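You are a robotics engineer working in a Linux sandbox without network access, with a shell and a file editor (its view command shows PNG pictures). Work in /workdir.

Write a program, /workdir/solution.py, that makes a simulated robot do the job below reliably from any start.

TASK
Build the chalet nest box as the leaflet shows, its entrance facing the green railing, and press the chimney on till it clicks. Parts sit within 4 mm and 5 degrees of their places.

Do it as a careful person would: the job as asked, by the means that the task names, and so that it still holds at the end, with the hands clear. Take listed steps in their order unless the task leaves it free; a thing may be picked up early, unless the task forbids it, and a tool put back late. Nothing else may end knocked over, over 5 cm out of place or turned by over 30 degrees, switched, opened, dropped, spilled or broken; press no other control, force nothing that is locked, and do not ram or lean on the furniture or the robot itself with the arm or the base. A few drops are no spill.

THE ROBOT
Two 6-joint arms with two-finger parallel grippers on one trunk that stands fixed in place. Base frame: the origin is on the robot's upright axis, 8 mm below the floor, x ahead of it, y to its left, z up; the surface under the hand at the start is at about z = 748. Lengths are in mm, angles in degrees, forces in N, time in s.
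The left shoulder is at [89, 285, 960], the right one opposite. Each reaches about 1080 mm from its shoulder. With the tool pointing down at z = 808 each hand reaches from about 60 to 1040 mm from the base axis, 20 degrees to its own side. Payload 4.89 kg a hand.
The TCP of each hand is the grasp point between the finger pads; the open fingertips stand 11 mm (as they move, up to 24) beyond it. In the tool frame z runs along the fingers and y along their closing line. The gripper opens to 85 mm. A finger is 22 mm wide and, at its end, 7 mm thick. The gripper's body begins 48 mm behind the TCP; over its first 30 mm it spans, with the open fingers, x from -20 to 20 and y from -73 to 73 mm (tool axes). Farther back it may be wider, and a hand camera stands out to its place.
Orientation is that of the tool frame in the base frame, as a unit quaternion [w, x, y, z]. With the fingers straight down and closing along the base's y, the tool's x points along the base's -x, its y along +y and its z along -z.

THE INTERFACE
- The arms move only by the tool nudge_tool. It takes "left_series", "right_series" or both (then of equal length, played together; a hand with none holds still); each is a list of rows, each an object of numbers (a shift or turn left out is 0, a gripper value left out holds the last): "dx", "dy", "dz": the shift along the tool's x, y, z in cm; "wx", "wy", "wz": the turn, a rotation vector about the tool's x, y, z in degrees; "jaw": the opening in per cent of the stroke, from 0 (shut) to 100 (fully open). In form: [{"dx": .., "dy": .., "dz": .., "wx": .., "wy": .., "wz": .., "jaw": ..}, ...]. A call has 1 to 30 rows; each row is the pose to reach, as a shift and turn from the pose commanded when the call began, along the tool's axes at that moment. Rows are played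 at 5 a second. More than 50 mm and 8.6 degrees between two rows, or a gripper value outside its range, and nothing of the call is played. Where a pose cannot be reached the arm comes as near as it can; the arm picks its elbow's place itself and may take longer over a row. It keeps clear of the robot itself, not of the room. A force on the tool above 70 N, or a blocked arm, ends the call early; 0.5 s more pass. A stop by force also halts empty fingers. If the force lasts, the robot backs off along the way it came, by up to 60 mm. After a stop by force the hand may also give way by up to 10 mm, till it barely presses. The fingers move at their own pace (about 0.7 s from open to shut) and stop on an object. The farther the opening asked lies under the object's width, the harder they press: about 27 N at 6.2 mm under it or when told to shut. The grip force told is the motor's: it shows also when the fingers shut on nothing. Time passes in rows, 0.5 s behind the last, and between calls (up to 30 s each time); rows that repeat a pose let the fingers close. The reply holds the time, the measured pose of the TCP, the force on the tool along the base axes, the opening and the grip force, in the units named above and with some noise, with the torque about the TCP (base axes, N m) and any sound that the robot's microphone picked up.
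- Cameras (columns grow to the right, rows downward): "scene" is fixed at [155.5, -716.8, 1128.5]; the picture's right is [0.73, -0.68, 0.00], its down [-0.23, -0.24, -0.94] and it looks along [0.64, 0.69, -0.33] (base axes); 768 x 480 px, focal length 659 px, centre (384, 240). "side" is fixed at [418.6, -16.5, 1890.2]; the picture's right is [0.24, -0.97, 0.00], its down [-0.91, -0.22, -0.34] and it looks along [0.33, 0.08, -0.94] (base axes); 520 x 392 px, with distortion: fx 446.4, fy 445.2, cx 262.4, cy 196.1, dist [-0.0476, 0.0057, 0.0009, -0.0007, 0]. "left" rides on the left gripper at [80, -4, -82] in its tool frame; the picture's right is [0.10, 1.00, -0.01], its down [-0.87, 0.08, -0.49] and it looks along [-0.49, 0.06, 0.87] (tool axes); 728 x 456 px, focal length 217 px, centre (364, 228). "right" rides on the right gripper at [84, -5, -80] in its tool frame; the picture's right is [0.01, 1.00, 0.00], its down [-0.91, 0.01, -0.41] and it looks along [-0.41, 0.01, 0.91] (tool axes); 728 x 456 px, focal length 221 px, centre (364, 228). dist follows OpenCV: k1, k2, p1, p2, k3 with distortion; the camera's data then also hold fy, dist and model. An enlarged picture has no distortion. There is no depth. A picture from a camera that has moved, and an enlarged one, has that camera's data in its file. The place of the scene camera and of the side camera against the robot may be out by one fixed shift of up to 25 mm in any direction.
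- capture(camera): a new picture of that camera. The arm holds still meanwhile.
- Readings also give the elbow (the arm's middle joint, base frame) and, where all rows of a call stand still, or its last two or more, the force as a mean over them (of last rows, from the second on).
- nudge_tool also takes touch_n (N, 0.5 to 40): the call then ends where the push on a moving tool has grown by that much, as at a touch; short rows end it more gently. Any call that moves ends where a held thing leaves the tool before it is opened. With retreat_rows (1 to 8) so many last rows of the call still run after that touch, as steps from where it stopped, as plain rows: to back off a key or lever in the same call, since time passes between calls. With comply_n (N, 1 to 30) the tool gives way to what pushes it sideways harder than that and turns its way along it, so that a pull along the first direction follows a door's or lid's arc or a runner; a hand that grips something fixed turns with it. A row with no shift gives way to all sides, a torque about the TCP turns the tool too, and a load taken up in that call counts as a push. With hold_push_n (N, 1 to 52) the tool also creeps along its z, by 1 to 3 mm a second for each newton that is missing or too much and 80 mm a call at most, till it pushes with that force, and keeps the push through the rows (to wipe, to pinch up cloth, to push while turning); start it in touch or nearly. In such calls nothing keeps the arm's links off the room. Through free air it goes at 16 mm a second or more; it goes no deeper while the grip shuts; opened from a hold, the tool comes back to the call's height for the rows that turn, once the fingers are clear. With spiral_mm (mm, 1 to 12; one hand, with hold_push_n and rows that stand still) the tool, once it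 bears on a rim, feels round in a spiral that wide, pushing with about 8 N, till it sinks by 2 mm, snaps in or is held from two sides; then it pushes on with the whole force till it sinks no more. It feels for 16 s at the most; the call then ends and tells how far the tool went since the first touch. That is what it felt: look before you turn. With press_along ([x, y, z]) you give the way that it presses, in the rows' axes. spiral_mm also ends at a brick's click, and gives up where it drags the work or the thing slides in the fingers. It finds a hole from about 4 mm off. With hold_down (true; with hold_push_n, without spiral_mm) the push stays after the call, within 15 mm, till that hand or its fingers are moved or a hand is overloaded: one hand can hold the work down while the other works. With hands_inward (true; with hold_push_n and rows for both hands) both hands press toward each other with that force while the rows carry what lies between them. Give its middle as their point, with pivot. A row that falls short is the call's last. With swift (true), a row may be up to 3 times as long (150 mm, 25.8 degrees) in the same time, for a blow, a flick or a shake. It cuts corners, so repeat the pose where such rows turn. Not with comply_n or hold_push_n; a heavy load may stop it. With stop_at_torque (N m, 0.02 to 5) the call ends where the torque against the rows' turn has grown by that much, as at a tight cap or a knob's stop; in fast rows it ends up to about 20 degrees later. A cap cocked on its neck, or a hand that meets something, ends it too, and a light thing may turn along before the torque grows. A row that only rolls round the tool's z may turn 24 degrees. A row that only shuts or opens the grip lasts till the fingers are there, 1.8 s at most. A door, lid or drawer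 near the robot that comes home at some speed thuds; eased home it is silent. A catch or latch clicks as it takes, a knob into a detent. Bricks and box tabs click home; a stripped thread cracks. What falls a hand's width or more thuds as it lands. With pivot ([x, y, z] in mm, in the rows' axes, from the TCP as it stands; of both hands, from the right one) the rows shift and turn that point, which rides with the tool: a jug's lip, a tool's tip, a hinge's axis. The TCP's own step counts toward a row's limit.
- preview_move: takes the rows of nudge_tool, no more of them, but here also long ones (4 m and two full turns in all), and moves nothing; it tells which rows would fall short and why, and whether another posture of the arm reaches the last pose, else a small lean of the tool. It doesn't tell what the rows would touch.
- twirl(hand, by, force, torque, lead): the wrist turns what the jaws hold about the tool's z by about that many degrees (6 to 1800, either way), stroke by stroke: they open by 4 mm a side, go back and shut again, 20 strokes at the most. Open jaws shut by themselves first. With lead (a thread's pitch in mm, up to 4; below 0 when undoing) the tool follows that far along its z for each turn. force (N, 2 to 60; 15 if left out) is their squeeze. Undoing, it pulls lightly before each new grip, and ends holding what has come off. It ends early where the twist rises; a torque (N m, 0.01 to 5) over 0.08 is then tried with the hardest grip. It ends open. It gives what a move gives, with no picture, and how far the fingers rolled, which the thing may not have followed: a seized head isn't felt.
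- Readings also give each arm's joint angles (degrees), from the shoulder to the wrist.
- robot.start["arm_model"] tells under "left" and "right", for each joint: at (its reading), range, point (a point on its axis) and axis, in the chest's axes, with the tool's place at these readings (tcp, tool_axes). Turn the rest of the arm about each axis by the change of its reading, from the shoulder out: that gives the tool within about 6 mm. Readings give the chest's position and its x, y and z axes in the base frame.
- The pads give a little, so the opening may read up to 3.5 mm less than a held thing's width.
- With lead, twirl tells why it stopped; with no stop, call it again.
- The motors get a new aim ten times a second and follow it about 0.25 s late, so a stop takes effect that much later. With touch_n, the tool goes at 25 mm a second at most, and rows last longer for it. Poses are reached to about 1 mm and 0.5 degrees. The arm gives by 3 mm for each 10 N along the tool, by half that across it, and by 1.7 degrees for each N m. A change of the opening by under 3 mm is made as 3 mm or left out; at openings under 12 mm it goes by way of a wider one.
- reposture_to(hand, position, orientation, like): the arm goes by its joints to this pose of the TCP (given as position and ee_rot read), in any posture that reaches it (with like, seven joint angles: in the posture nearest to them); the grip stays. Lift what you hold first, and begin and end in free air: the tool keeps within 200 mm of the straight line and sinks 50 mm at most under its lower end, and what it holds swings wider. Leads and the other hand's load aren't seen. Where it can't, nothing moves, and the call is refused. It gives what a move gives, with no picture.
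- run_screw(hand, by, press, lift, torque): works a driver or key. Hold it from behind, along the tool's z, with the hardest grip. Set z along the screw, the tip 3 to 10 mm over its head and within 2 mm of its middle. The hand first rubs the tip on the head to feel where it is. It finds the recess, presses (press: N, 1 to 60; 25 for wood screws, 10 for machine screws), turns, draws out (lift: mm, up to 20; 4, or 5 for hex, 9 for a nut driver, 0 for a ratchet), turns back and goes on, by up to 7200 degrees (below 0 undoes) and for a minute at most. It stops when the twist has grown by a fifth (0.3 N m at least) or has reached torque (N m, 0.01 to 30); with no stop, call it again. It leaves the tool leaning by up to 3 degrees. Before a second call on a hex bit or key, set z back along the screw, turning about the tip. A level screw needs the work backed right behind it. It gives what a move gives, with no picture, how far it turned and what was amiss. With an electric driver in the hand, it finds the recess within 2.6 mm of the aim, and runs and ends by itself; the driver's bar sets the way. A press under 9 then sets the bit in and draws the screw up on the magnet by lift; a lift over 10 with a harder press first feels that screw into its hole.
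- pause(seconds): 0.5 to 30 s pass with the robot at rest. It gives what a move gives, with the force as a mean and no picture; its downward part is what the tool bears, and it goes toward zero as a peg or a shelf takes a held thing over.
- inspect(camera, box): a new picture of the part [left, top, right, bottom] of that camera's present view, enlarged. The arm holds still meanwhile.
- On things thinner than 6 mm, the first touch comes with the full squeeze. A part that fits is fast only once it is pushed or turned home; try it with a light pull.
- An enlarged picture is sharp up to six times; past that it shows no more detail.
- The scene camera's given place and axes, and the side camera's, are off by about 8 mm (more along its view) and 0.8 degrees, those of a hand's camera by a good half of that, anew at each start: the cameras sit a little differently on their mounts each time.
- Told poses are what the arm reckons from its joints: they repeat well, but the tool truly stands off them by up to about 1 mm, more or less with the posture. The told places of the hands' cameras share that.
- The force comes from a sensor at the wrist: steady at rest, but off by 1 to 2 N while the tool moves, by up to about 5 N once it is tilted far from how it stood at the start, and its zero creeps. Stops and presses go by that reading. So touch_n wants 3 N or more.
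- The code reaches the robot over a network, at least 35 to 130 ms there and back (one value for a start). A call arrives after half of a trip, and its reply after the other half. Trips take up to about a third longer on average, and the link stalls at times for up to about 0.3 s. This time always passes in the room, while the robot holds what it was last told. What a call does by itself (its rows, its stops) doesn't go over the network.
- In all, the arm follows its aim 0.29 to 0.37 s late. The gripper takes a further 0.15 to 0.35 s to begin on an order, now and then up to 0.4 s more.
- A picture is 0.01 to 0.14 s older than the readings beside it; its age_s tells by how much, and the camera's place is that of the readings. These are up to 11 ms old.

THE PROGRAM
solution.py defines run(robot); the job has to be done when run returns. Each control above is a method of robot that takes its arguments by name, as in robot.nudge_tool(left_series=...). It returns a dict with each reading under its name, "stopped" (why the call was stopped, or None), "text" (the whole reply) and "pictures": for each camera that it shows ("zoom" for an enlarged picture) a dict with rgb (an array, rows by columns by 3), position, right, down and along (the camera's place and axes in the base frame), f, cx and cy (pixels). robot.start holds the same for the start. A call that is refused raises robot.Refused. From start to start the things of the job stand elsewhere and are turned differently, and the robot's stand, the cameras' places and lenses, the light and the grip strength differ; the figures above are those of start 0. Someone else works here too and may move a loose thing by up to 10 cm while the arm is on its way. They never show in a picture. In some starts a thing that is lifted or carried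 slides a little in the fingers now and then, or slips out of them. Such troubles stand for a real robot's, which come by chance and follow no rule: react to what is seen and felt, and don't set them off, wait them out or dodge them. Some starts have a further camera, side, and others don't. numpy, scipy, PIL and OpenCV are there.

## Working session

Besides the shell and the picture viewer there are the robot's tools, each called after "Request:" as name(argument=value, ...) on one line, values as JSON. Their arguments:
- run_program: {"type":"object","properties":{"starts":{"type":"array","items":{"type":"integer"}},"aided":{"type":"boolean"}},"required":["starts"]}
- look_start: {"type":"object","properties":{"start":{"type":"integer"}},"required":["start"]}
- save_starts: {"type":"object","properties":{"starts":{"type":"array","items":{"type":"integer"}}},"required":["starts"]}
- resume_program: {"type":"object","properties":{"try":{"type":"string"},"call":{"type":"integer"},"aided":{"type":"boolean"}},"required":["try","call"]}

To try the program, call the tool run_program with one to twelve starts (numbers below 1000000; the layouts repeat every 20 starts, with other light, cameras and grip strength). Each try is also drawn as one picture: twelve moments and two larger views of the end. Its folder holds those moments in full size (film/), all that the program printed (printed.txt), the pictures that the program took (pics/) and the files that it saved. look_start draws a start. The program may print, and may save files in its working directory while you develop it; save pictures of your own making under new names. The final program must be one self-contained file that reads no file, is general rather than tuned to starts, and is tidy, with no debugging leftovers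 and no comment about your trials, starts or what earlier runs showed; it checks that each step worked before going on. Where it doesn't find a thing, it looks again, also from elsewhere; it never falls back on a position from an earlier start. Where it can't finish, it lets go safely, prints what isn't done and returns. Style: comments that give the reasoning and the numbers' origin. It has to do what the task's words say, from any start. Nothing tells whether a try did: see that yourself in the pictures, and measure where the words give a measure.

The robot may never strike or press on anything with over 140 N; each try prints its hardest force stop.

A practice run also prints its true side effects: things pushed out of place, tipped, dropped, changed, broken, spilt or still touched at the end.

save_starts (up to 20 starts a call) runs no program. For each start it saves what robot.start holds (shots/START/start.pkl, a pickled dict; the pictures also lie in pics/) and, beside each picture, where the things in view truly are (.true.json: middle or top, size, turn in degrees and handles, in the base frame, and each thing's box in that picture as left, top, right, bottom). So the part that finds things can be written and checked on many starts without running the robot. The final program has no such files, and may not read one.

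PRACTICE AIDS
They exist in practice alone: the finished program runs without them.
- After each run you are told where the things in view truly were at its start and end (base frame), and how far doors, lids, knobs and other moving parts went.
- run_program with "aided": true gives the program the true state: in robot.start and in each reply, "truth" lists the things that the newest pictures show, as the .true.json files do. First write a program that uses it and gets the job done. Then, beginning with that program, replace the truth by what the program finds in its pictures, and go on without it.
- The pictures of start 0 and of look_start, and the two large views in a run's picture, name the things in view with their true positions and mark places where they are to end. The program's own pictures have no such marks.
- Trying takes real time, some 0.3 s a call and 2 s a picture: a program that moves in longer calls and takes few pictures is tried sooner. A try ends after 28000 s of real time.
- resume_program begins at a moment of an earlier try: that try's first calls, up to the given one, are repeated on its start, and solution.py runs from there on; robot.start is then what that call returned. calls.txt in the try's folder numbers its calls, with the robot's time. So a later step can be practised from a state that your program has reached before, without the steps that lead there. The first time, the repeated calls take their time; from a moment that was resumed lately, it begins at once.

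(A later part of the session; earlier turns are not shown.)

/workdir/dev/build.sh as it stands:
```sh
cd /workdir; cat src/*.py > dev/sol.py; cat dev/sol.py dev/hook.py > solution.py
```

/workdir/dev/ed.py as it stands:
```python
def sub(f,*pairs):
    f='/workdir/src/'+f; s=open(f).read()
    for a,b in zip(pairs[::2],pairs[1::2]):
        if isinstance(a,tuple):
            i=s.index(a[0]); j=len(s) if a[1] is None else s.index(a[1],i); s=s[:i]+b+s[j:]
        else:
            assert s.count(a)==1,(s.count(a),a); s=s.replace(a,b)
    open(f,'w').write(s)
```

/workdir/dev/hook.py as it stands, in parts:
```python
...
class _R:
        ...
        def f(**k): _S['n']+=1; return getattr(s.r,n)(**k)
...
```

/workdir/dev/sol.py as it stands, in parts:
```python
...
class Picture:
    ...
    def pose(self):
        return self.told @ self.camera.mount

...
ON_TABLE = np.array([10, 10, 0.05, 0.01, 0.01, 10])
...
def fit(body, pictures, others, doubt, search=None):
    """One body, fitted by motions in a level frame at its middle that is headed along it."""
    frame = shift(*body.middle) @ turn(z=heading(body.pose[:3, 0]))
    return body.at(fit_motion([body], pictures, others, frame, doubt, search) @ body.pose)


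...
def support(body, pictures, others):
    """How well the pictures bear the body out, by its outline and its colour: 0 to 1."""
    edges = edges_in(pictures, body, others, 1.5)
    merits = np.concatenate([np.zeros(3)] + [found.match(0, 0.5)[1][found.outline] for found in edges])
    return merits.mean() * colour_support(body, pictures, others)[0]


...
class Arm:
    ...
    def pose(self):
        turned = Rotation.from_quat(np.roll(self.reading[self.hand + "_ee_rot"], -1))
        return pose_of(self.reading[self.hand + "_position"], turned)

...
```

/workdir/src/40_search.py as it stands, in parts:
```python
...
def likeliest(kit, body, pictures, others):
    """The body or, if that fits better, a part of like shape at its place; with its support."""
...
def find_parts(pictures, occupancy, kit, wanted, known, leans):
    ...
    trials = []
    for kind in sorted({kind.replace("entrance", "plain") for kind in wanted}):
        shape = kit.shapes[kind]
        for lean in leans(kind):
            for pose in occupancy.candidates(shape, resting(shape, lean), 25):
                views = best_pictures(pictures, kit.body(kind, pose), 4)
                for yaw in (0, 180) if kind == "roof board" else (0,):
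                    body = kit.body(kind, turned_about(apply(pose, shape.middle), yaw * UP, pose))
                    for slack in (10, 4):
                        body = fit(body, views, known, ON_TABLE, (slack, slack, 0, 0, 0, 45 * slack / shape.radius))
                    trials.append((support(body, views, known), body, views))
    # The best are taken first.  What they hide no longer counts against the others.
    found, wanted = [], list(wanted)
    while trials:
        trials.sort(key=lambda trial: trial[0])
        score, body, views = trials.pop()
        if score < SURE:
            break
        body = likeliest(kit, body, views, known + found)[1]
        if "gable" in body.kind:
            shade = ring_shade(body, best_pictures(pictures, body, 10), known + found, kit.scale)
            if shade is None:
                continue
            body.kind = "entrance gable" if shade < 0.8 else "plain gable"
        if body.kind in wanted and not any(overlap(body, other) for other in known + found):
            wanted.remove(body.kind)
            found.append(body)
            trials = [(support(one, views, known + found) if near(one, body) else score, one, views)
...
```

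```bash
            if cost < NO_WAY and self.seat(arm, place @ twist):
                self.let_go(arm, (self.floor.pose @ place)[:3, 2] * (JOINT_DEPTH[kind] + ABOVE))
                self.confirm(arm, kind, place)
                return
        self.set_aside(arm)

    def build(self):
        self.survey()
        for kind, place in self.kit.steps:
            clicks, spot = self.clicks(), None
            for _ in range(8):
                try:
                    if spot is not None:
                        self.take_stock(self.look_round(np.r_[spot[:2], self.table[2, 3]]))
                        spot = None
                    self.advance(kind, place)
                except Trouble as trouble:
                    print(f"{trouble}; trying again")
                    spot = trouble.spot
                if self.built and self.built[-1].pose is place:
                    break
            else:
                raise Trouble(f"the {kind} could not be set in")
        if not self.press_chimney(clicks):
            raise Trouble("the chimney has not clicked")
        for arm in self.arms:
            self.park(arm)


def run(robot):
    builder = Builder(robot)
    try:
        builder.build()
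        print("The nest box is built.")
    except (Trouble, robot.Refused) as trouble:
        print("not finished:", trouble)
E
python - <<'E'
import sys; sys.path.insert(0,'dev')
from ed import sub
sub('80_job.py','''        if abs(arm.held.pose[1, 1]) < 0.5:    # the fingers are not on its faces''','''        if abs(arm.held.pose[1, 2]) > 0.5:    # the fingers are on its foot and top''',
'''        part, others = self.kit.body(kind, self.floor.pose @ place), self.standing() + self.box()
        close = self.look(arm)
        self.follow_box([close], self.standing() + [part])
''','''        close = self.look(arm)
        self.follow_box([close], self.standing() + [self.kit.body(kind, self.floor.pose @ place)])
''')
s=open('dev/hook.py').read()
a=s.index("_wrap(Builder,'measure'"); b=s.index("def _pl(")
s=s[:a]+'''_wrap(Builder,'measure',lambda B,r,b,arm,*a:print('  meas floor',as_six(inverse(b[0])@B.floor.pose)[[0,1,2,5]],'held',as_six(inverse(b[1])@arm.held.pose),'sup %.2f'%_S['sup'],'box',_S.get('box')),lambda B,arm,*a:(B.floor.pose,arm.held.pose))
_wrap(Bench,'follow_box',lambda B,r,b,*a:_S.update(box='%.2f'%np.mean(_S['log'])),lambda B,*a:_S['log'].clear())
_wrap(Builder,'sight',lambda B,r,b,*a:print('  sight',r,*['%.2f'%x for x in _S['log']]),lambda B,*a:_S['log'].clear())
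_wrap(Builder,'lower',lambda B,r,b,arm,place,span:print('  down',B.offset(arm,place),'aim',min([as_six(inverse(B.steps_left()[0][1]@t)@place)[[0,1,5]] for t in twists(arm.held.kind)],key=lambda s:abs(s[2])),'F',arm.force,r))
_wrap(Builder,'confirm',lambda B,r,b,arm,kind,place:print('  confirm %.2f'%_S['sup'],as_six(inverse(B.floor.pose@place)@_S['body'].pose),'box',_S['box']))
for _n in ('hand_over','set_aside','press_chimney'): _wrap(Builder,_n,None,lambda B,*a,_n=_n:print(_n.upper()))
'''+s[b:]
s=s.replace("_S['sup']=_support(*a,**k); return","_S['sup']=_support(*a,**k); _S['body']=a[0]; _S['log'].append(_S['sup']); return")
s=s.replace("'cost %.0f pitch %.0f lean %d'%(p.cost,np.degrees(np.arcsin(p.hold.tool[2,0])),p.lean)","'cost %.0f pitch %.0f lean %d gap %.0f'%(p.cost,np.degrees(np.arcsin(p.hold.tool[2,0])),p.lean,p.gap)")
s=s.replace("_t.process_time())\n","_t.process_time())\n")
s+="\n"
open('dev/hook.py','w').write(s)
s=open('dev/rp.py').read().replace('a.as_body(25)','a.as_body(smallest=25)'); open('dev/rp.py','w').write(s)
E
sh dev/build.sh; cat > dev/t_find.py <<'E'
from t_det import *
for a in sys.argv[1:]:
    R=Run(a); B,P=survey_pics(R); kit=B.kit; t0=time.time()
    T=true_bodies([t for t in truth(R.n%20) if t['name'].replace('nest box ','') in kit.shapes],kit.shapes,1)
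    F=find_parts(P,Occupancy(P,B.table,B.furniture[:1]),kit,[k for k,_ in kit.steps],[B.floor]+B.furniture[:1],upright)
    S=[support(f,best_pictures(P,f,4),without(F,f)+[B.floor]) for f in F]
    print(a,len(F),'min sup %.2f %s'%(min(S),F[np.argmin(S)].kind),'wrong',[(f.kind,f.middle) for f in F if f.kind!='chimney' and not any(t.kind==f.kind and np.linalg.norm((t.middle-f.middle)[:2])<5 for t in T)],'%.0fs'%(time.time()-t0))
E
(python dev/t_find.py 008_0 008_1 008_2 008_3 & python dev/t_find.py 007_4 008_6 008_8 008_10 008_14; wait)
```

```text
008_0 16 min sup 0.58 chimney wrong [] 22s
008_1 16 min sup 0.65 chimney wrong [] 21s
008_2 16 min sup 0.34 short log wrong [('short log', array([ 661.8, -122. ,  760.9]))] 22s
008_3 16 min sup 0.54 chimney wrong [] 19s
007_4 16 min sup 0.69 chimney wrong [] 22s
008_6 16 min sup 0.62 chimney wrong [] 21s
008_8 16 min sup 0.54 chimney wrong [] 22s
008_10 16 min sup 0.48 roof board wrong [] 21s
008_14 16 min sup 0.56 chimney wrong [] 13s
```

```bash
cd /workdir && python - <<'E'
import sys; sys.path.insert(0,'dev')
from ed import sub
sub('40_search.py','''        body = likeliest(kit, body, views, known + found)[1]
''','''        # Close neighbours may have drawn it off, along or across; so try farther in both ways.
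        for search in ((5, 16, 0, 0, 0, 8), (30, 3, 0, 0, 0, 2)):
            body = max(body, fit(body, views, known + found, ON_TABLE, search),
                       key=lambda one: support(one, views, known + found))
        body = likeliest(kit, body, views, known + found)[1]
''','''                    for slack in (10, 4):
                        body = fit(body, views, known, ON_TABLE, (slack, slack, 0, 0, 0, 45 * slack / shape.radius))
''','''                    body = fit(body, views, known, ON_TABLE, (9, 9, 0, 0, 0, 400 / shape.radius))
''')
s=open('dev/t_find.py').read().replace("[:2])<5 for","[:2])<5 and (f.kind!='roof board' or t.pose[:3,0]@f.pose[:3,0]>.99) for")
open('dev/t_find.py','w').write(s)
E
sh dev/build.sh; (python dev/t_find.py 008_0 008_1 008_2 008_3 & python dev/t_find.py 007_4 008_6 008_8 008_10 008_14; wait)
```

```text
008_0 16 min sup 0.58 chimney wrong [] 18s
008_1 16 min sup 0.65 chimney wrong [] 17s
008_2 16 min sup 0.62 chimney wrong [] 20s
008_3 16 min sup 0.54 chimney wrong [] 16s
007_4 16 min sup 0.69 chimney wrong [] 18s
008_6 16 min sup 0.62 chimney wrong [] 18s
008_8 16 min sup 0.54 chimney wrong [] 18s
008_10 16 min sup 0.48 roof board wrong [] 19s
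008_14 16 min sup 0.56 chimney wrong [] 11s
```

Request:
run_program(starts=[0,3,4,8], aided=true)

```text
start 0: the program ran to its end; ended at 266 s after 140 calls; force stops 0; side effects: none; picture: runs/012_start0/film.png
truly, at the start (base frame, mm): nest box floor middle [713.0, 55.0, 773.0], turned -113.0 degrees; long log middle [769.0, 200.0, 767.0], turned -10.0 degrees; long log middle [898.0, 6.0, 767.0], turned -108.0 degrees; short log middle [749.0, -88.0, 767.0], turned -21.0 degrees; short log middle [600.0, -129.0, 767.0], turned -115.0 degrees; long log middle [958.0, 197.0, 767.0], turned -91.0 degrees; long log middle [815.0, 452.0, 767.0], turned 162.0 degrees; short log middle [730.0, -174.0, 767.0], turned -39.0 degrees; short log middle [877.0, -219.0, 767.0], turned -99.0 degrees; long log middle [866.0, 347.0, 767.0], turned -5.0 degrees; long log middle [1037.0, 402.0, 767.0], turned 165.0 degrees; entrance gable middle [826.0, -201.0, 777.0], turned -111.0 degrees; plain gable middle [852.0, 299.0, 777.0], turned -8.0 degrees; ridge beam middle [849.0, -332.0, 770.0], turned 0.0 degrees; roof board middle [768.0, 576.0, 759.0], turned 78.0 degrees; roof board middle [609.0, -357.0, 759.0], turned -121.0 degrees
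truly, at the end (base frame, mm): nest box floor middle [713.0, 55.0, 773.0], turned -113.0 degrees; long log middle [769.0, 200.0, 767.0], turned -10.0 degrees; long log middle [898.0, 6.0, 767.0], turned -108.0 degrees; short log middle [749.0, -88.0, 767.0], turned -21.0 degrees; short log middle [600.0, -129.0, 767.0], turned -115.0 degrees; long log middle [958.0, 197.0, 767.0], turned -91.0 degrees; long log middle [815.0, 452.0, 767.0], turned 162.0 degrees; short log middle [730.0, -174.0, 767.0], turned -39.0 degrees; short log middle [877.0, -219.0, 767.0], turned -99.0 degrees; long log middle [866.0, 347.0, 767.0], turned -5.0 degrees; long log middle [1037.0, 402.0, 767.0], turned 165.0 degrees; entrance gable middle [826.0, -201.0, 777.0], turned -111.0 degrees; plain gable middle [852.0, 299.0, 777.0], turned -8.0 degrees; ridge beam middle [849.0, -332.0, 770.0], turned 0.0 degrees; roof board middle [768.0, 576.0, 759.0], turned 78.0 degrees; roof board middle [609.0, -357.0, 759.0], turned -121.0 degrees

start 3: the program ran to its end; ended at 227 s after 141 calls; force stops 0; side effects: none; picture: runs/012_start3/film.png
truly, at the start (base frame, mm): nest box floor middle [745.0, 118.0, 772.0], turned -74.0 degrees; long log middle [849.0, -56.0, 766.0], turned -75.0 degrees; long log middle [900.0, -43.0, 766.0], turned -63.0 degrees; short log middle [590.0, 479.0, 766.0], turned -163.0 degrees; short log middle [562.0, 239.0, 766.0], turned -166.0 degrees; long log middle [683.0, 362.0, 766.0], turned 23.0 degrees; long log middle [695.0, -162.0, 766.0], turned 35.0 degrees; short log middle [799.0, 590.0, 766.0], turned -97.0 degrees; short log middle [929.0, -255.0, 766.0], turned 129.0 degrees; long log middle [714.0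, -83.0, 766.0], turned 28.0 degrees; long log middle [627.0, 303.0, 766.0], turned 15.0 degrees; entrance gable middle [697.0, -28.0, 776.0], turned -174.0 degrees; plain gable middle [597.0, 434.0, 776.0], turned 25.0 degrees; ridge beam middle [800.0, 349.0, 768.0], turned -101.0 degrees; roof board middle [507.0, 596.0, 758.0], turned 122.0 degrees; roof board middle [684.0, -278.0, 758.0], turned -57.0 degrees
truly, at the end (base frame, mm): nest box floor middle [745.0, 118.0, 772.0], turned -74.0 degrees; long log middle [849.0, -56.0, 766.0], turned -75.0 degrees; long log middle [900.0, -43.0, 766.0], turned -63.0 degrees; short log middle [590.0, 479.0, 766.0], turned -163.0 degrees; short log middle [562.0, 239.0, 766.0], turned -166.0 degrees; long log middle [683.0, 362.0, 766.0], turned 23.0 degrees; long log middle [695.0, -162.0, 766.0], turned 35.0 degrees; short log middle [799.0, 590.0, 766.0], turned -97.0 degrees; short log middle [929.0, -255.0, 766.0], turned 129.0 degrees; long log middle [714.0, -83.0, 766.0], turned 28.0 degrees; long log middle [627.0, 303.0, 766.0], turned 15.0 degrees; entrance gable middle [697.0, -28.0, 776.0], turned -174.0 degrees; plain gable middle [597.0, 434.0, 776.0], turned 25.0 degrees; ridge beam middle [800.0, 349.0, 768.0], turned -101.0 degrees; roof board middle [507.0, 596.0, 758.0], turned 122.0 degrees; roof board middle [684.0, -278.0, 758.0], turned -57.0 degrees

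start 4: the program ran to its end; ended at 255 s after 140 calls; force stops 0; side effects: none; picture: runs/012_start4/film.png
truly, at the start (base frame, mm): nest box floor middle [594.0, 20.0, 763.0], turned 170.0 degrees; long log middle [721.0, -211.0, 756.0], turned -83.0 degrees; long log middle [845.0, 201.0, 756.0], turned 85.0 degrees; short log middle [768.0, -84.0, 756.0], turned -25.0 degrees; short log middle [623.0, 177.0, 756.0], turned -16.0 degrees; long log middle [637.0, 251.0, 756.0], turned -13.0 degrees; long log middle [697.0, 291.0, 756.0], turned -16.0 degrees; short log middle [596.0, -159.0, 756.0], turned -2.0 degrees; short log middle [800.0, -436.0, 756.0], turned -27.0 degrees; long log middle [663.0, 374.0, 756.0], turned -18.0 degrees; long log middle [809.0, 431.0, 756.0], turned -1.0 degrees; entrance gable middle [773.0, -194.0, 767.0], turned -94.0 degrees; plain gable middle [479.0, -268.0, 767.0], turned -27.0 degrees; ridge beam middle [809.0, 261.0, 759.0], turned -101.0 degrees; roof board middle [558.0, 488.0, 747.0], turned -83.0 degrees; roof board middle [582.0, -430.0, 747.0], turned -54.0 degrees
truly, at the end (base frame, mm): nest box floor middle [594.0, 20.0, 763.0], turned 170.0 degrees; long log middle [721.0, -211.0, 756.0], turned -83.0 degrees; long log middle [845.0, 201.0, 756.0], turned 85.0 degrees; short log middle [768.0, -84.0, 756.0], turned -25.0 degrees; short log middle [623.0, 177.0, 756.0], turned -16.0 degrees; long log middle [637.0, 251.0, 756.0], turned -13.0 degrees; long log middle [697.0, 291.0, 756.0], turned -16.0 degrees; short log middle [596.0, -159.0, 756.0], turned -2.0 degrees; short log middle [800.0, -436.0, 756.0], turned -27.0 degrees; long log middle [663.0, 374.0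, 756.0], turned -18.0 degrees; long log middle [809.0, 431.0, 756.0], turned -1.0 degrees; entrance gable middle [773.0, -194.0, 767.0], turned -94.0 degrees; plain gable middle [479.0, -268.0, 767.0], turned -27.0 degrees; ridge beam middle [809.0, 261.0, 759.0], turned -101.0 degrees; roof board middle [558.0, 488.0, 747.0], turned -83.0 degrees; roof board middle [582.0, -430.0, 747.0], turned -54.0 degrees

start 8: the program ran to its end; ended at 218 s after 141 calls; force stops 0; side effects: none; picture: runs/012_start8/film.png
truly, at the start (base frame, mm): nest box floor middle [817.0, 159.0, 774.0], turned -156.0 degrees; long log middle [556.0, 339.0, 768.0], turned 9.0 degrees; long log middle [678.0, 248.0, 768.0], turned 21.0 degrees; short log middle [773.0, -29.0, 768.0], turned 1.0 degrees; short log middle [903.0, -61.0, 768.0], turned 101.0 degrees; long log middle [749.0, -71.0, 768.0], turned 9.0 degrees; long log middle [721.0, 345.0, 768.0], turned -146.0 degrees; short log middle [956.0, -98.0, 768.0], turned 99.0 degrees; short log middle [863.0, 549.0, 768.0], turned -163.0 degrees; long log middle [610.0, 65.0, 768.0], turned 120.0 degrees; long log middle [1065.0, -266.0, 768.0], turned 70.0 degrees; entrance gable middle [818.0, 410.0, 777.0], turned -67.0 degrees; plain gable middle [575.0, 437.0, 777.0], turned -152.0 degrees; ridge beam middle [732.0, -141.0, 770.0], turned -165.0 degrees; roof board middle [585.0, 605.0, 759.0], turned 102.0 degrees; roof board middle [842.0, -222.0, 759.0], turned 95.0 degrees
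truly, at the end (base frame, mm): nest box floor middle [817.0, 159.0, 774.0], turned -156.0 degrees; long log middle [556.0, 339.0, 768.0], turned 9.0 degrees; long log middle [678.0, 248.0, 768.0], turned 21.0 degrees; short log middle [773.0, -29.0, 768.0], turned 1.0 degrees; short log middle [903.0, -61.0, 768.0], turned 101.0 degrees; long log middle [749.0, -71.0, 768.0], turned 9.0 degrees; long log middle [721.0, 345.0, 768.0], turned -146.0 degrees; short log middle [956.0, -98.0, 768.0], turned 99.0 degrees; short log middle [863.0, 549.0, 768.0], turned -163.0 degrees; long log middle [610.0, 65.0, 768.0], turned 120.0 degrees; long log middle [1065.0, -266.0, 768.0], turned 70.0 degrees; entrance gable middle [818.0, 410.0, 777.0], turned -67.0 degrees; plain gable middle [575.0, 437.0, 777.0], turned -152.0 degrees; ridge beam middle [732.0, -141.0, 770.0], turned -165.0 degrees; roof board middle [585.0, 605.0, 759.0], turned 102.0 degrees; roof board middle [842.0, -222.0, 759.0], turned 95.0 degrees
```

```bash
cd /workdir && ls runs | tail -5 && head -c 5000 runs/012_start0/log.txt; cat runs/012_start0/printed.txt | head -30
```

```text
011_start6
012_start0
012_start3
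012_start4
012_start8
[36] survey scale 0.982 table [798.3  37.  746.6 -12.8] leaflet [197.8  20.4   0.7] missing [] [array([-2.7, -0.3, -7.5, -0.2, -0.6,  0. ]), array([ -5.5,   5. , -10.9,  -0.3,  -0.7,   0.3]), array([-4.2,  1.3,  8.7,  0.2, -0.3,  0.7])] cpu 20
[36] PICK long log [816.2 452.  767.1] left cost 14 pitch -0 lean 0 gap 26 [ 0.  -0.  38.7] t 71.7
[38]   sight True 0.87 0.73 0.51
[40]   sight False 0.00 0.58 0.35
[42] the long log was not to be had where it had been; trying again
[50] stock: missing [] new [('long log', array([816.1, 452.3, 766.6]), np.float64(1.0))] gone []
[50] PICK long log [816.1 452.3 766.6] left cost 14 pitch -0 lean 0 gap 26 [-0.   0.  38.7] t 94.7
[52]   sight True 0.89 0.74 0.50
[54]   sight False 0.00 0.61 0.36
[56] the long log was not to be had where it had been; trying again
[64] stock: missing [] new [('long log', array([816. , 452.2, 766.5]), np.float64(1.0))] gone []
[64] PICK long log [816.  452.2 766.5] left cost 14 pitch -0 lean 0 gap 26 [ 0.  -0.  38.7] t 120.6
[66]   sight True 0.89 0.75 0.52
[68]   sight False 0.00 0.64 0.34
[70] the long log was not to be had where it had been; trying again
[78] stock: missing [] new [('long log', array([815.9, 452.2, 766.5]), np.float64(1.0))] gone []
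[78] PICK long log [815.9 452.2 766.5] left cost 14 pitch -0 lean 0 gap 26 [ 0.  -0.  38.7] t 146.7
[80]   sight True 0.88 0.70 0.50
[82]   sight False 0.00 0.52 0.37
[84] the long log was not to be had where it had been; trying again
[92] stock: missing [] new [('long log', array([816. , 452.3, 766.5]), np.float64(1.0))] gone []
[92] PICK long log [816.  452.3 766.5] left cost 14 pitch -0 lean 0 gap 26 [ 0.  -0.  38.7] t 172.7
[94]   sight True 0.89 0.76 0.47
[96]   sight False 0.00 0.62 0.37
[98] the long log was not to be had where it had been; trying again
[106] stock: missing [] new [('long log', array([815.9, 452.4, 766.6]), np.float64(1.0))] gone []
[106] PICK long log [815.9 452.4 766.6] left cost 14 pitch -0 lean 0 gap 26 [ 0.  -0.  38.7] t 198.8
[108]   sight True 0.88 0.70 0.48
[110]   sight False 0.00 0.62 0.34
[112] the long log was not to be had where it had been; trying again
[120] stock: missing [] new [('long log', array([816.1, 452.2, 766.5]), np.float64(1.0))] gone []
[120] PICK long log [816.1 452.2 766.5] left cost 14 pitch -0 lean 0 gap 26 [ 0.  -0.  38.7] t 226.4
[122]   sight True 0.88 0.71 0.51
[124]   sight False 0.00 0.50 0.36
[126] the long log was not to be had where it had been; trying again
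[134] stock: missing [] new [('long log', array([816.1, 452.3, 766.5]), np.float64(1.0))] gone []
[134] PICK long log [816.1 452.3 766.5] left cost 14 pitch -0 lean 0 gap 26 [-0.   0.  38.7] t 252.6
[136]   sight True 0.89 0.74 0.51
[138]   sight False 0.00 0.49 0.36
[140] the long log was not to be had where it had been; trying again
[140] not finished: the long log could not be set in
[140] END cpu 65
```

```bash
cd /workdir && wc -l src/*.py && cat src/80_job.py
```

```text
  256 src/10_geometry.py
  127 src/20_kit.py
  248 src/30_vision.py
  346 src/40_search.py
  182 src/50_arms.py
  188 src/60_plans.py
  211 src/70_bench.py
  290 src/80_job.py
 1848 total
# ======================================================================================
# Building
# ======================================================================================

TOUCH = 4.0    # N: just over the 2 N by which the force of a moving tool may be off


class Builder(Bench):
    def steps_left(self):
        return [(kind, place) for kind, place in self.kit.steps
                if not any(body.pose is place for body in self.built)]

    # ---- taking a part ----

    def plan(self, part, goal=None):
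        return plan_transfer(self.arms, self.kit, part, goal, without(self.obstacles(), part))

    def later_cost(self, part, place):
        """How hard the part will be to bring to that place, once the box has grown up to it."""
        before = itertools.takewhile(lambda step: step[1] is not place, self.kit.steps)
        box = [self.floor] + [self.kit.body(kind, self.floor.pose @ pose) for kind, pose in before]
        return plan_transfer(self.arms, self.kit, part, self.floor.pose @ place, self.furniture + box).cost

    def choose(self, kind):
        """What to take up for the next place, such that the like parts left over suit the later places."""
        if kind in self.missing():
            self.take_stock(self.look_over_table((-400, -130, 130, 420)))
        parts = [part for part in self.loose if part.kind == kind]
        if not parts:
            raise Trouble(f"no {kind} is to be seen")
        place, *later = [place for one, place in self.steps_left() if one == kind]
        plans = [self.plan(part, self.floor.pose @ place) for part in parts]
        costs = [[2 * plan.cost for plan in plans]]    # what is hard now may be easy once its neighbours are gone
        costs += [[self.later_cost(part, one) for part in parts] for one in later[:len(parts) - 1]]
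        plan = plans[linear_sum_assignment(costs)[1][0]]
        # Failing a single hold, the part is stood somewhere better first; failing that, its neighbour.
        outline = apply(plan.part.pose, plan.part.shape.edge)
        for part in sorted(self.loose, key=lambda one: one.distance(outline).min())[:3]:
            plan = plan if plan.arm else self.plan(part)
        if plan.arm is None:
            raise Trouble(f"no hand can get at the {kind}")
        return plan

    def sight(self, arm, part, doubt):
        """Refit the part in a picture from close by.  Whether it is still there."""
        pictures, others = [self.look(arm)], without(self.standing(), part) + self.box()
        seen = fit(part, pictures, others, doubt, (3, 3, 0, 0, 0, 0))
        score, best = likeliest(self.kit, seen, pictures, others)
        if score > SURE and best is seen:
            part.pose = seen.pose
        return part.pose is seen.pose

    def shut_on(self, arm, part, tool, hold):
        """Shut the fingers, which stand at about that pose.  Whether they have the part."""
        arm.grip(0)
        if abs(arm.gap - hold.width) < 4:
            # The pads square the part; what the arm missed its aim by remains in the other directions.
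            miss = as_six(inverse(arm.pose) @ tool) * [1, 0, 1, 0, 1, 0]
            arm.held = part.at(motion(miss) @ inverse(hold.tool))
        return arm.held is not None

    def pick(self, plan):
        """Take the part up.  It may be moved while the hand is on its way, so look twice on the way down."""
        arm, part = plan.arm, plan.part
        tool, way = taking(part, plan.hold, plan.lean)
        self.travel(arm, shift(*HOVER * way) @ tool, plan.gap)
        there = self.sight(arm, part, [1.5, 1.5, 0.3, 0.01, 0.01, 0.7])
        if there:
            tool, way = taking(part, plan.hold, plan.lean)
            arm.move(shift(*38 * way) @ tool)
            there = (self.sight(arm, part.at(part.pose), ON_TABLE / 10)
                     and not arm.go(tool, step=5, touch_n=TOUCH + 1) and self.shut_on(arm, part, tool, plan.hold))
        self.loose.remove(part)
        if not there:
            arm.grip(plan.gap)
        arm.move(shift(*HOVER * way) @ tool, step=25)
        if not there:
            raise Trouble(f"the {part.kind} was not to be had where it had been", part.middle)

    def let_go(self, arm, way):
        part, arm.held = arm.load(), None
        arm.grip(min(arm.gap + SPARE, STROKE))
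        arm.move(shift(*way) @ arm.aim, step=15)
        return part

    def hand_over(self, giver):
        """Pass a part that is held by its edges to the other hand, which takes it by its faces."""
        taker = self.other(giver)
        spot = [480, 0, self.table[2, 3] + 340]    # between the shoulders, above the finished box
        cost, pose, hold = plan_handover(giver, taker, self.kit, spot, self.obstacles())
        if cost > NO_WAY:
            raise Trouble(f"the hands cannot pass the {giver.held.kind}")
        self.travel(giver, pose)
        part = giver.load()
        if not self.fly(taker, part.pose @ shift(z=HOVER) @ hold.tool, hold.width + 2 * SPARE):
            raise Trouble(f"the {taker.hand} hand finds no way to the other one")
        pictures = [self.look(arm) for arm in self.arms]
        part.pose = fit_motion([part], pictures, [], giver.pose @ shift(z=12), [5, 1, 5, 1, 4, 1],
                               (8, 0, 5, 0, 6, 0)) @ part.pose
        tool = part.pose @ hold.tool
        if taker.go(tool, step=5, touch_n=2 * TOUCH) or not self.shut_on(taker, part, tool, hold):
            taker.grip(hold.width + 2 * SPARE)
            taker.move(part.pose @ shift(z=HOVER) @ hold.tool)
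            raise Trouble(f"the {taker.hand} hand missed the {part.kind}")
        self.let_go(giver, -HOVER * giver.aim[:3, 2])
        return taker

    def set_aside(self, arm):
        """Stand the held part on a free spot, as near as can be to where both hands reach well."""
        part, obstacles = arm.held, self.obstacles()
        spots = apply(self.table, lattice(range(-330, 151, 40), range(-520, 521, 40), [0]))
        for spot, yaw in itertools.product(sorted(spots, key=lambda one: np.linalg.norm(one[:2] - [520, 0])),
                                           range(0, 360, 30)):
            there = part.at(shift(*spot) @ turn(z=yaw))
            outline, tool = apply(there.pose, part.shape.edge), there.pose @ inverse(part.pose)
            # It keeps a finger's room from the other parts, and a hand's from the box.
            if ((np.abs(apply(inverse(self.table), outline)[:, :2]) < TABLE_HALF - 25).all()
                    and self.floor.distance(outline).min() > 60
                    and all(body.distance(outline).min() > 28 for body in self.standing())
                    and access_cost(arm, tool, HOVER * UP, arm.gap + SPARE, obstacles) < 40):
                self.travel(arm, shift(z=HOVER) @ tool)
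                self.measure(arm, 10)
                arm.go(shift(z=-6) @ there.pose @ inverse(arm.held.pose), step=5, touch_n=2 * TOUCH)
                self.let_go(arm, HOVER * UP)
                self.loose.append(there)
                return
        raise Trouble(f"there is no free spot for the {part.kind}")

    # ---- setting it in ----

    def side_view(self, point, others):
        """The scene camera's picture of the box and a point, laid true on the box."""
        side = self.watch((point + self.floor.middle) / 2, max(210, np.linalg.norm(point - self.floor.middle) / 2 + 130))
        self.anchor(side, self.box(), others, [3, 3, 6, 0.2, 0.2, 0.2], (3, 3, 0, 0, 0, 0))
        return side

    def measure(self, arm, slid):
        """Find the box, and the part in the fingers, in the same pictures: camera errors cancel."""
        part, close = arm.load(), self.look(arm)
        others = self.standing() + [Body(part.kind, part.shape, part.pose, margin=2)]
        if np.linalg.norm((part.middle - self.floor.middle)[:2]) < 130 and not self.follow_box([close], others):
            raise Trouble("the box is not where it was", self.floor.middle)
        side = self.side_view(part.middle, others)
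        # Between the pads a part can only slide in their plane and turn about the closing line.
        others = self.standing() + self.box()
        part.pose = fit_motion([part], [close, side], others, arm.pose @ shift(z=12), [5, 0.5, 5, 0.03, 4, 0.03],
                               (slid, 0, slid, 0, slid, 0)) @ part.pose
        # The side view has told its height and pitch.  Its place over the joint shows best from above.
        moved = fit_motion([part], [close], others, part.pose, [3, 0.5, 1.5, 0.01, 0.01, 0.01], (3, 0, 0, 0, 0, 0))
        part.pose = part.pose @ shift(*(inverse(part.pose) @ moved @ part.pose)[:2, 3])
        seen = support(part, [close, side], others) > SURE
        if seen:
            arm.held.pose = inverse(arm.pose) @ part.pose
        return seen

    def over(self, arm, place, height):
        """The tool's pose that holds the part so high over its place."""
        return self.floor.pose @ place @ shift(z=height) @ inverse(arm.held.pose)

    def offset(self, arm, place):
        return as_six(inverse(self.floor.pose @ place) @ arm.load().pose)

    def lower(self, arm, place, span):
        """Lower the part until it bears, and tell which of its two ends do."""
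        force, moment = arm.force, arm.moment
        axes = (self.floor.pose @ place)[:3, :3]
        for _ in range(6):
            arm.go(self.over(arm, place, -3), step=3, touch_n=TOUCH)
            # The arm gives 3 mm for 10 N, and 10 N take a part over the rounded lip of a notch.
            arm.play([self.over(arm, place, self.offset(arm, place)[2] - 3.5)] * 3)
            push = (arm.force - force) @ axes[:, 2]
            if push > TOUCH or self.offset(arm, place)[2] < -2:
                break
        hand = inverse(arm.held.pose)[0, 3]
        bearing = hand - (arm.moment - moment) @ axes[:, 1] / max(push, TOUCH)
        return np.array([bearing < (hand + span) / 2, bearing > (hand - span) / 2]) | (span == 0)

    def seat(self, arm, place):
        """Lower the held part into its joint; where it lands on the rim, lift it and aim anew.

        Sliding it about on the rim would only drag the light parts under it along.
        """
        kind = arm.held.kind
        depth, span = JOINT_DEPTH[kind] * self.kit.scale, JOINT_SPAN[kind] * self.kit.scale
        self.travel(arm, self.over(arm, place, depth + ABOVE))
        self.park(self.other(arm))
        if not (self.measure(arm, 10) or self.measure(arm, 25)):
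            return False
        mouths, aim = Mouths(span), np.zeros(3)
        for _ in range(10):
            aside = place @ shift(*aim[:2]) @ turn(z=aim[2])
            arm.move(self.over(arm, aside, depth + 6), step=10)
            self.measure(arm, 4)
            arm.move(self.over(arm, aside, depth + 2.5), step=10)
            caught = self.lower(arm, aside, span)
            # The shallowest rim is 6 mm high.  The chimney may stop at its catch, half way down.
            if self.offset(arm, place)[2] < (7 if kind == "chimney" else 2.2 if caught.all() else 1):
                arm.move(self.over(arm, aside, self.offset(arm, place)[2]))
                return True
            aim = mouths.next_aim(self.offset(arm, place)[[0, 1, 5]], caught)
            arm.move(self.over(arm, aside, depth + 6), step=10)
        return False

    def confirm(self, arm, kind, place):
        """Count the part as built if it sits at its place, now that the fingers are off it."""
        close = self.look(arm)
        self.follow_box([close], self.standing() + [self.kit.body(kind, self.floor.pose @ place)])
        part, others = self.kit.body(kind, self.floor.pose @ place), self.standing() + self.box()
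        pictures = [close, self.side_view(part.middle, self.standing() + [part])]
        seen = fit(part, pictures, others, [3, 3, 3, 2, 3, 2], (2, 2, 7, 0, 6, 0))
        if support(seen, pictures, others) < SURE:
            raise Trouble(f"the {kind} is not to be seen at its place", part.middle)
        off = as_six(inverse(part.pose) @ seen.pose)
        if kind != "chimney" and (np.linalg.norm(off[:3]) > 3 or np.linalg.norm(off[3:]) > 2.3):
            self.loose.append(seen)
            raise Trouble(f"the {kind} does not sit right")
        self.built.append(self.kit.body(kind, place))

    def press_chimney(self, clicks):
        """Press on the cap with shut fingers, harder each time, until the catch has clicked."""
        top = apply(self.box()[-1].pose, self.built[-1].shape.high * UP)
        options = []
        for arm, pitch in itertools.product(self.arms, (0, 10, 20, 30)):
            # The lowest corner of the 22 mm wide fingertips comes down on the middle of the cap.
            tool = (shift(*top) @ turn(z=heading(top - arm.base)) @ turn(y=180 - pitch)
                    @ shift(-11 * np.sign(pitch), 0, -fingertip(0)))
            options.append((pitch + access_cost(arm, shift(z=8) @ tool, 30 * UP, 0, self.obstacles()), arm, tool))
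        _, arm, tool = min(options, key=lambda option: option[0])
        self.travel(arm, shift(z=30) @ tool)
        arm.grip(0)
        arm.go(shift(z=-3) @ tool, step=3, touch_n=TOUCH)
        for force in (20, 35, 52, 52):    # push fits take 5 to 45 N
            arm.play([arm.aim] * 15, hold_push_n=force, press_along=(-tool[2, :3]).tolist())
            arm.aim = arm.pose
            if self.clicks() > clicks:
                break
        arm.move(shift(z=50) @ tool, step=10)
        return self.clicks() > clicks

    def clicks(self):
        return sum(arm.clicks for arm in self.arms)

    # ---- the job ----

    def advance(self, kind, place):
        """Do what brings the next part nearer to its place."""
        if not self.loads(*self.arms):
            self.pick(self.choose(kind))
        arm = next(arm for arm in self.arms if arm.held)
        if abs(arm.held.pose[1, 2]) > 0.5:    # the fingers are on its foot and top
            arm = self.hand_over(arm)
        if arm.held.kind == kind:
            hold = Hold(0, inverse(arm.held.pose), arm.gap - 2)
            cost, twist = placing_cost(arm, kind, self.floor.pose @ place, hold, self.obstacles())
            if cost < NO_WAY and self.seat(arm, place @ twist):
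                self.let_go(arm, (self.floor.pose @ place)[:3, 2] * (JOINT_DEPTH[kind] + ABOVE))
                self.confirm(arm, kind, place)
                return
        self.set_aside(arm)

    def build(self):
        self.survey()
        for kind, place in self.kit.steps:
            clicks, spot = self.clicks(), None
            for _ in range(8):
                try:
                    if spot is not None:
                        self.take_stock(self.look_round(np.r_[spot[:2], self.table[2, 3]]))
                        spot = None
                    self.advance(kind, place)
                except Trouble as trouble:
                    print(f"{trouble}; trying again")
                    spot = trouble.spot
                if self.built and self.built[-1].pose is place:
                    break
            else:
                raise Trouble(f"the {kind} could not be set in")
        if not self.press_chimney(clicks):
            raise Trouble("the chimney has not clicked")
        for arm in self.arms:
            self.park(arm)


def run(robot):
    builder = Builder(robot)
    try:
        builder.build()
        print("The nest box is built.")
    except (Trouble, robot.Refused) as trouble:
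        print("not finished:", trouble)
```

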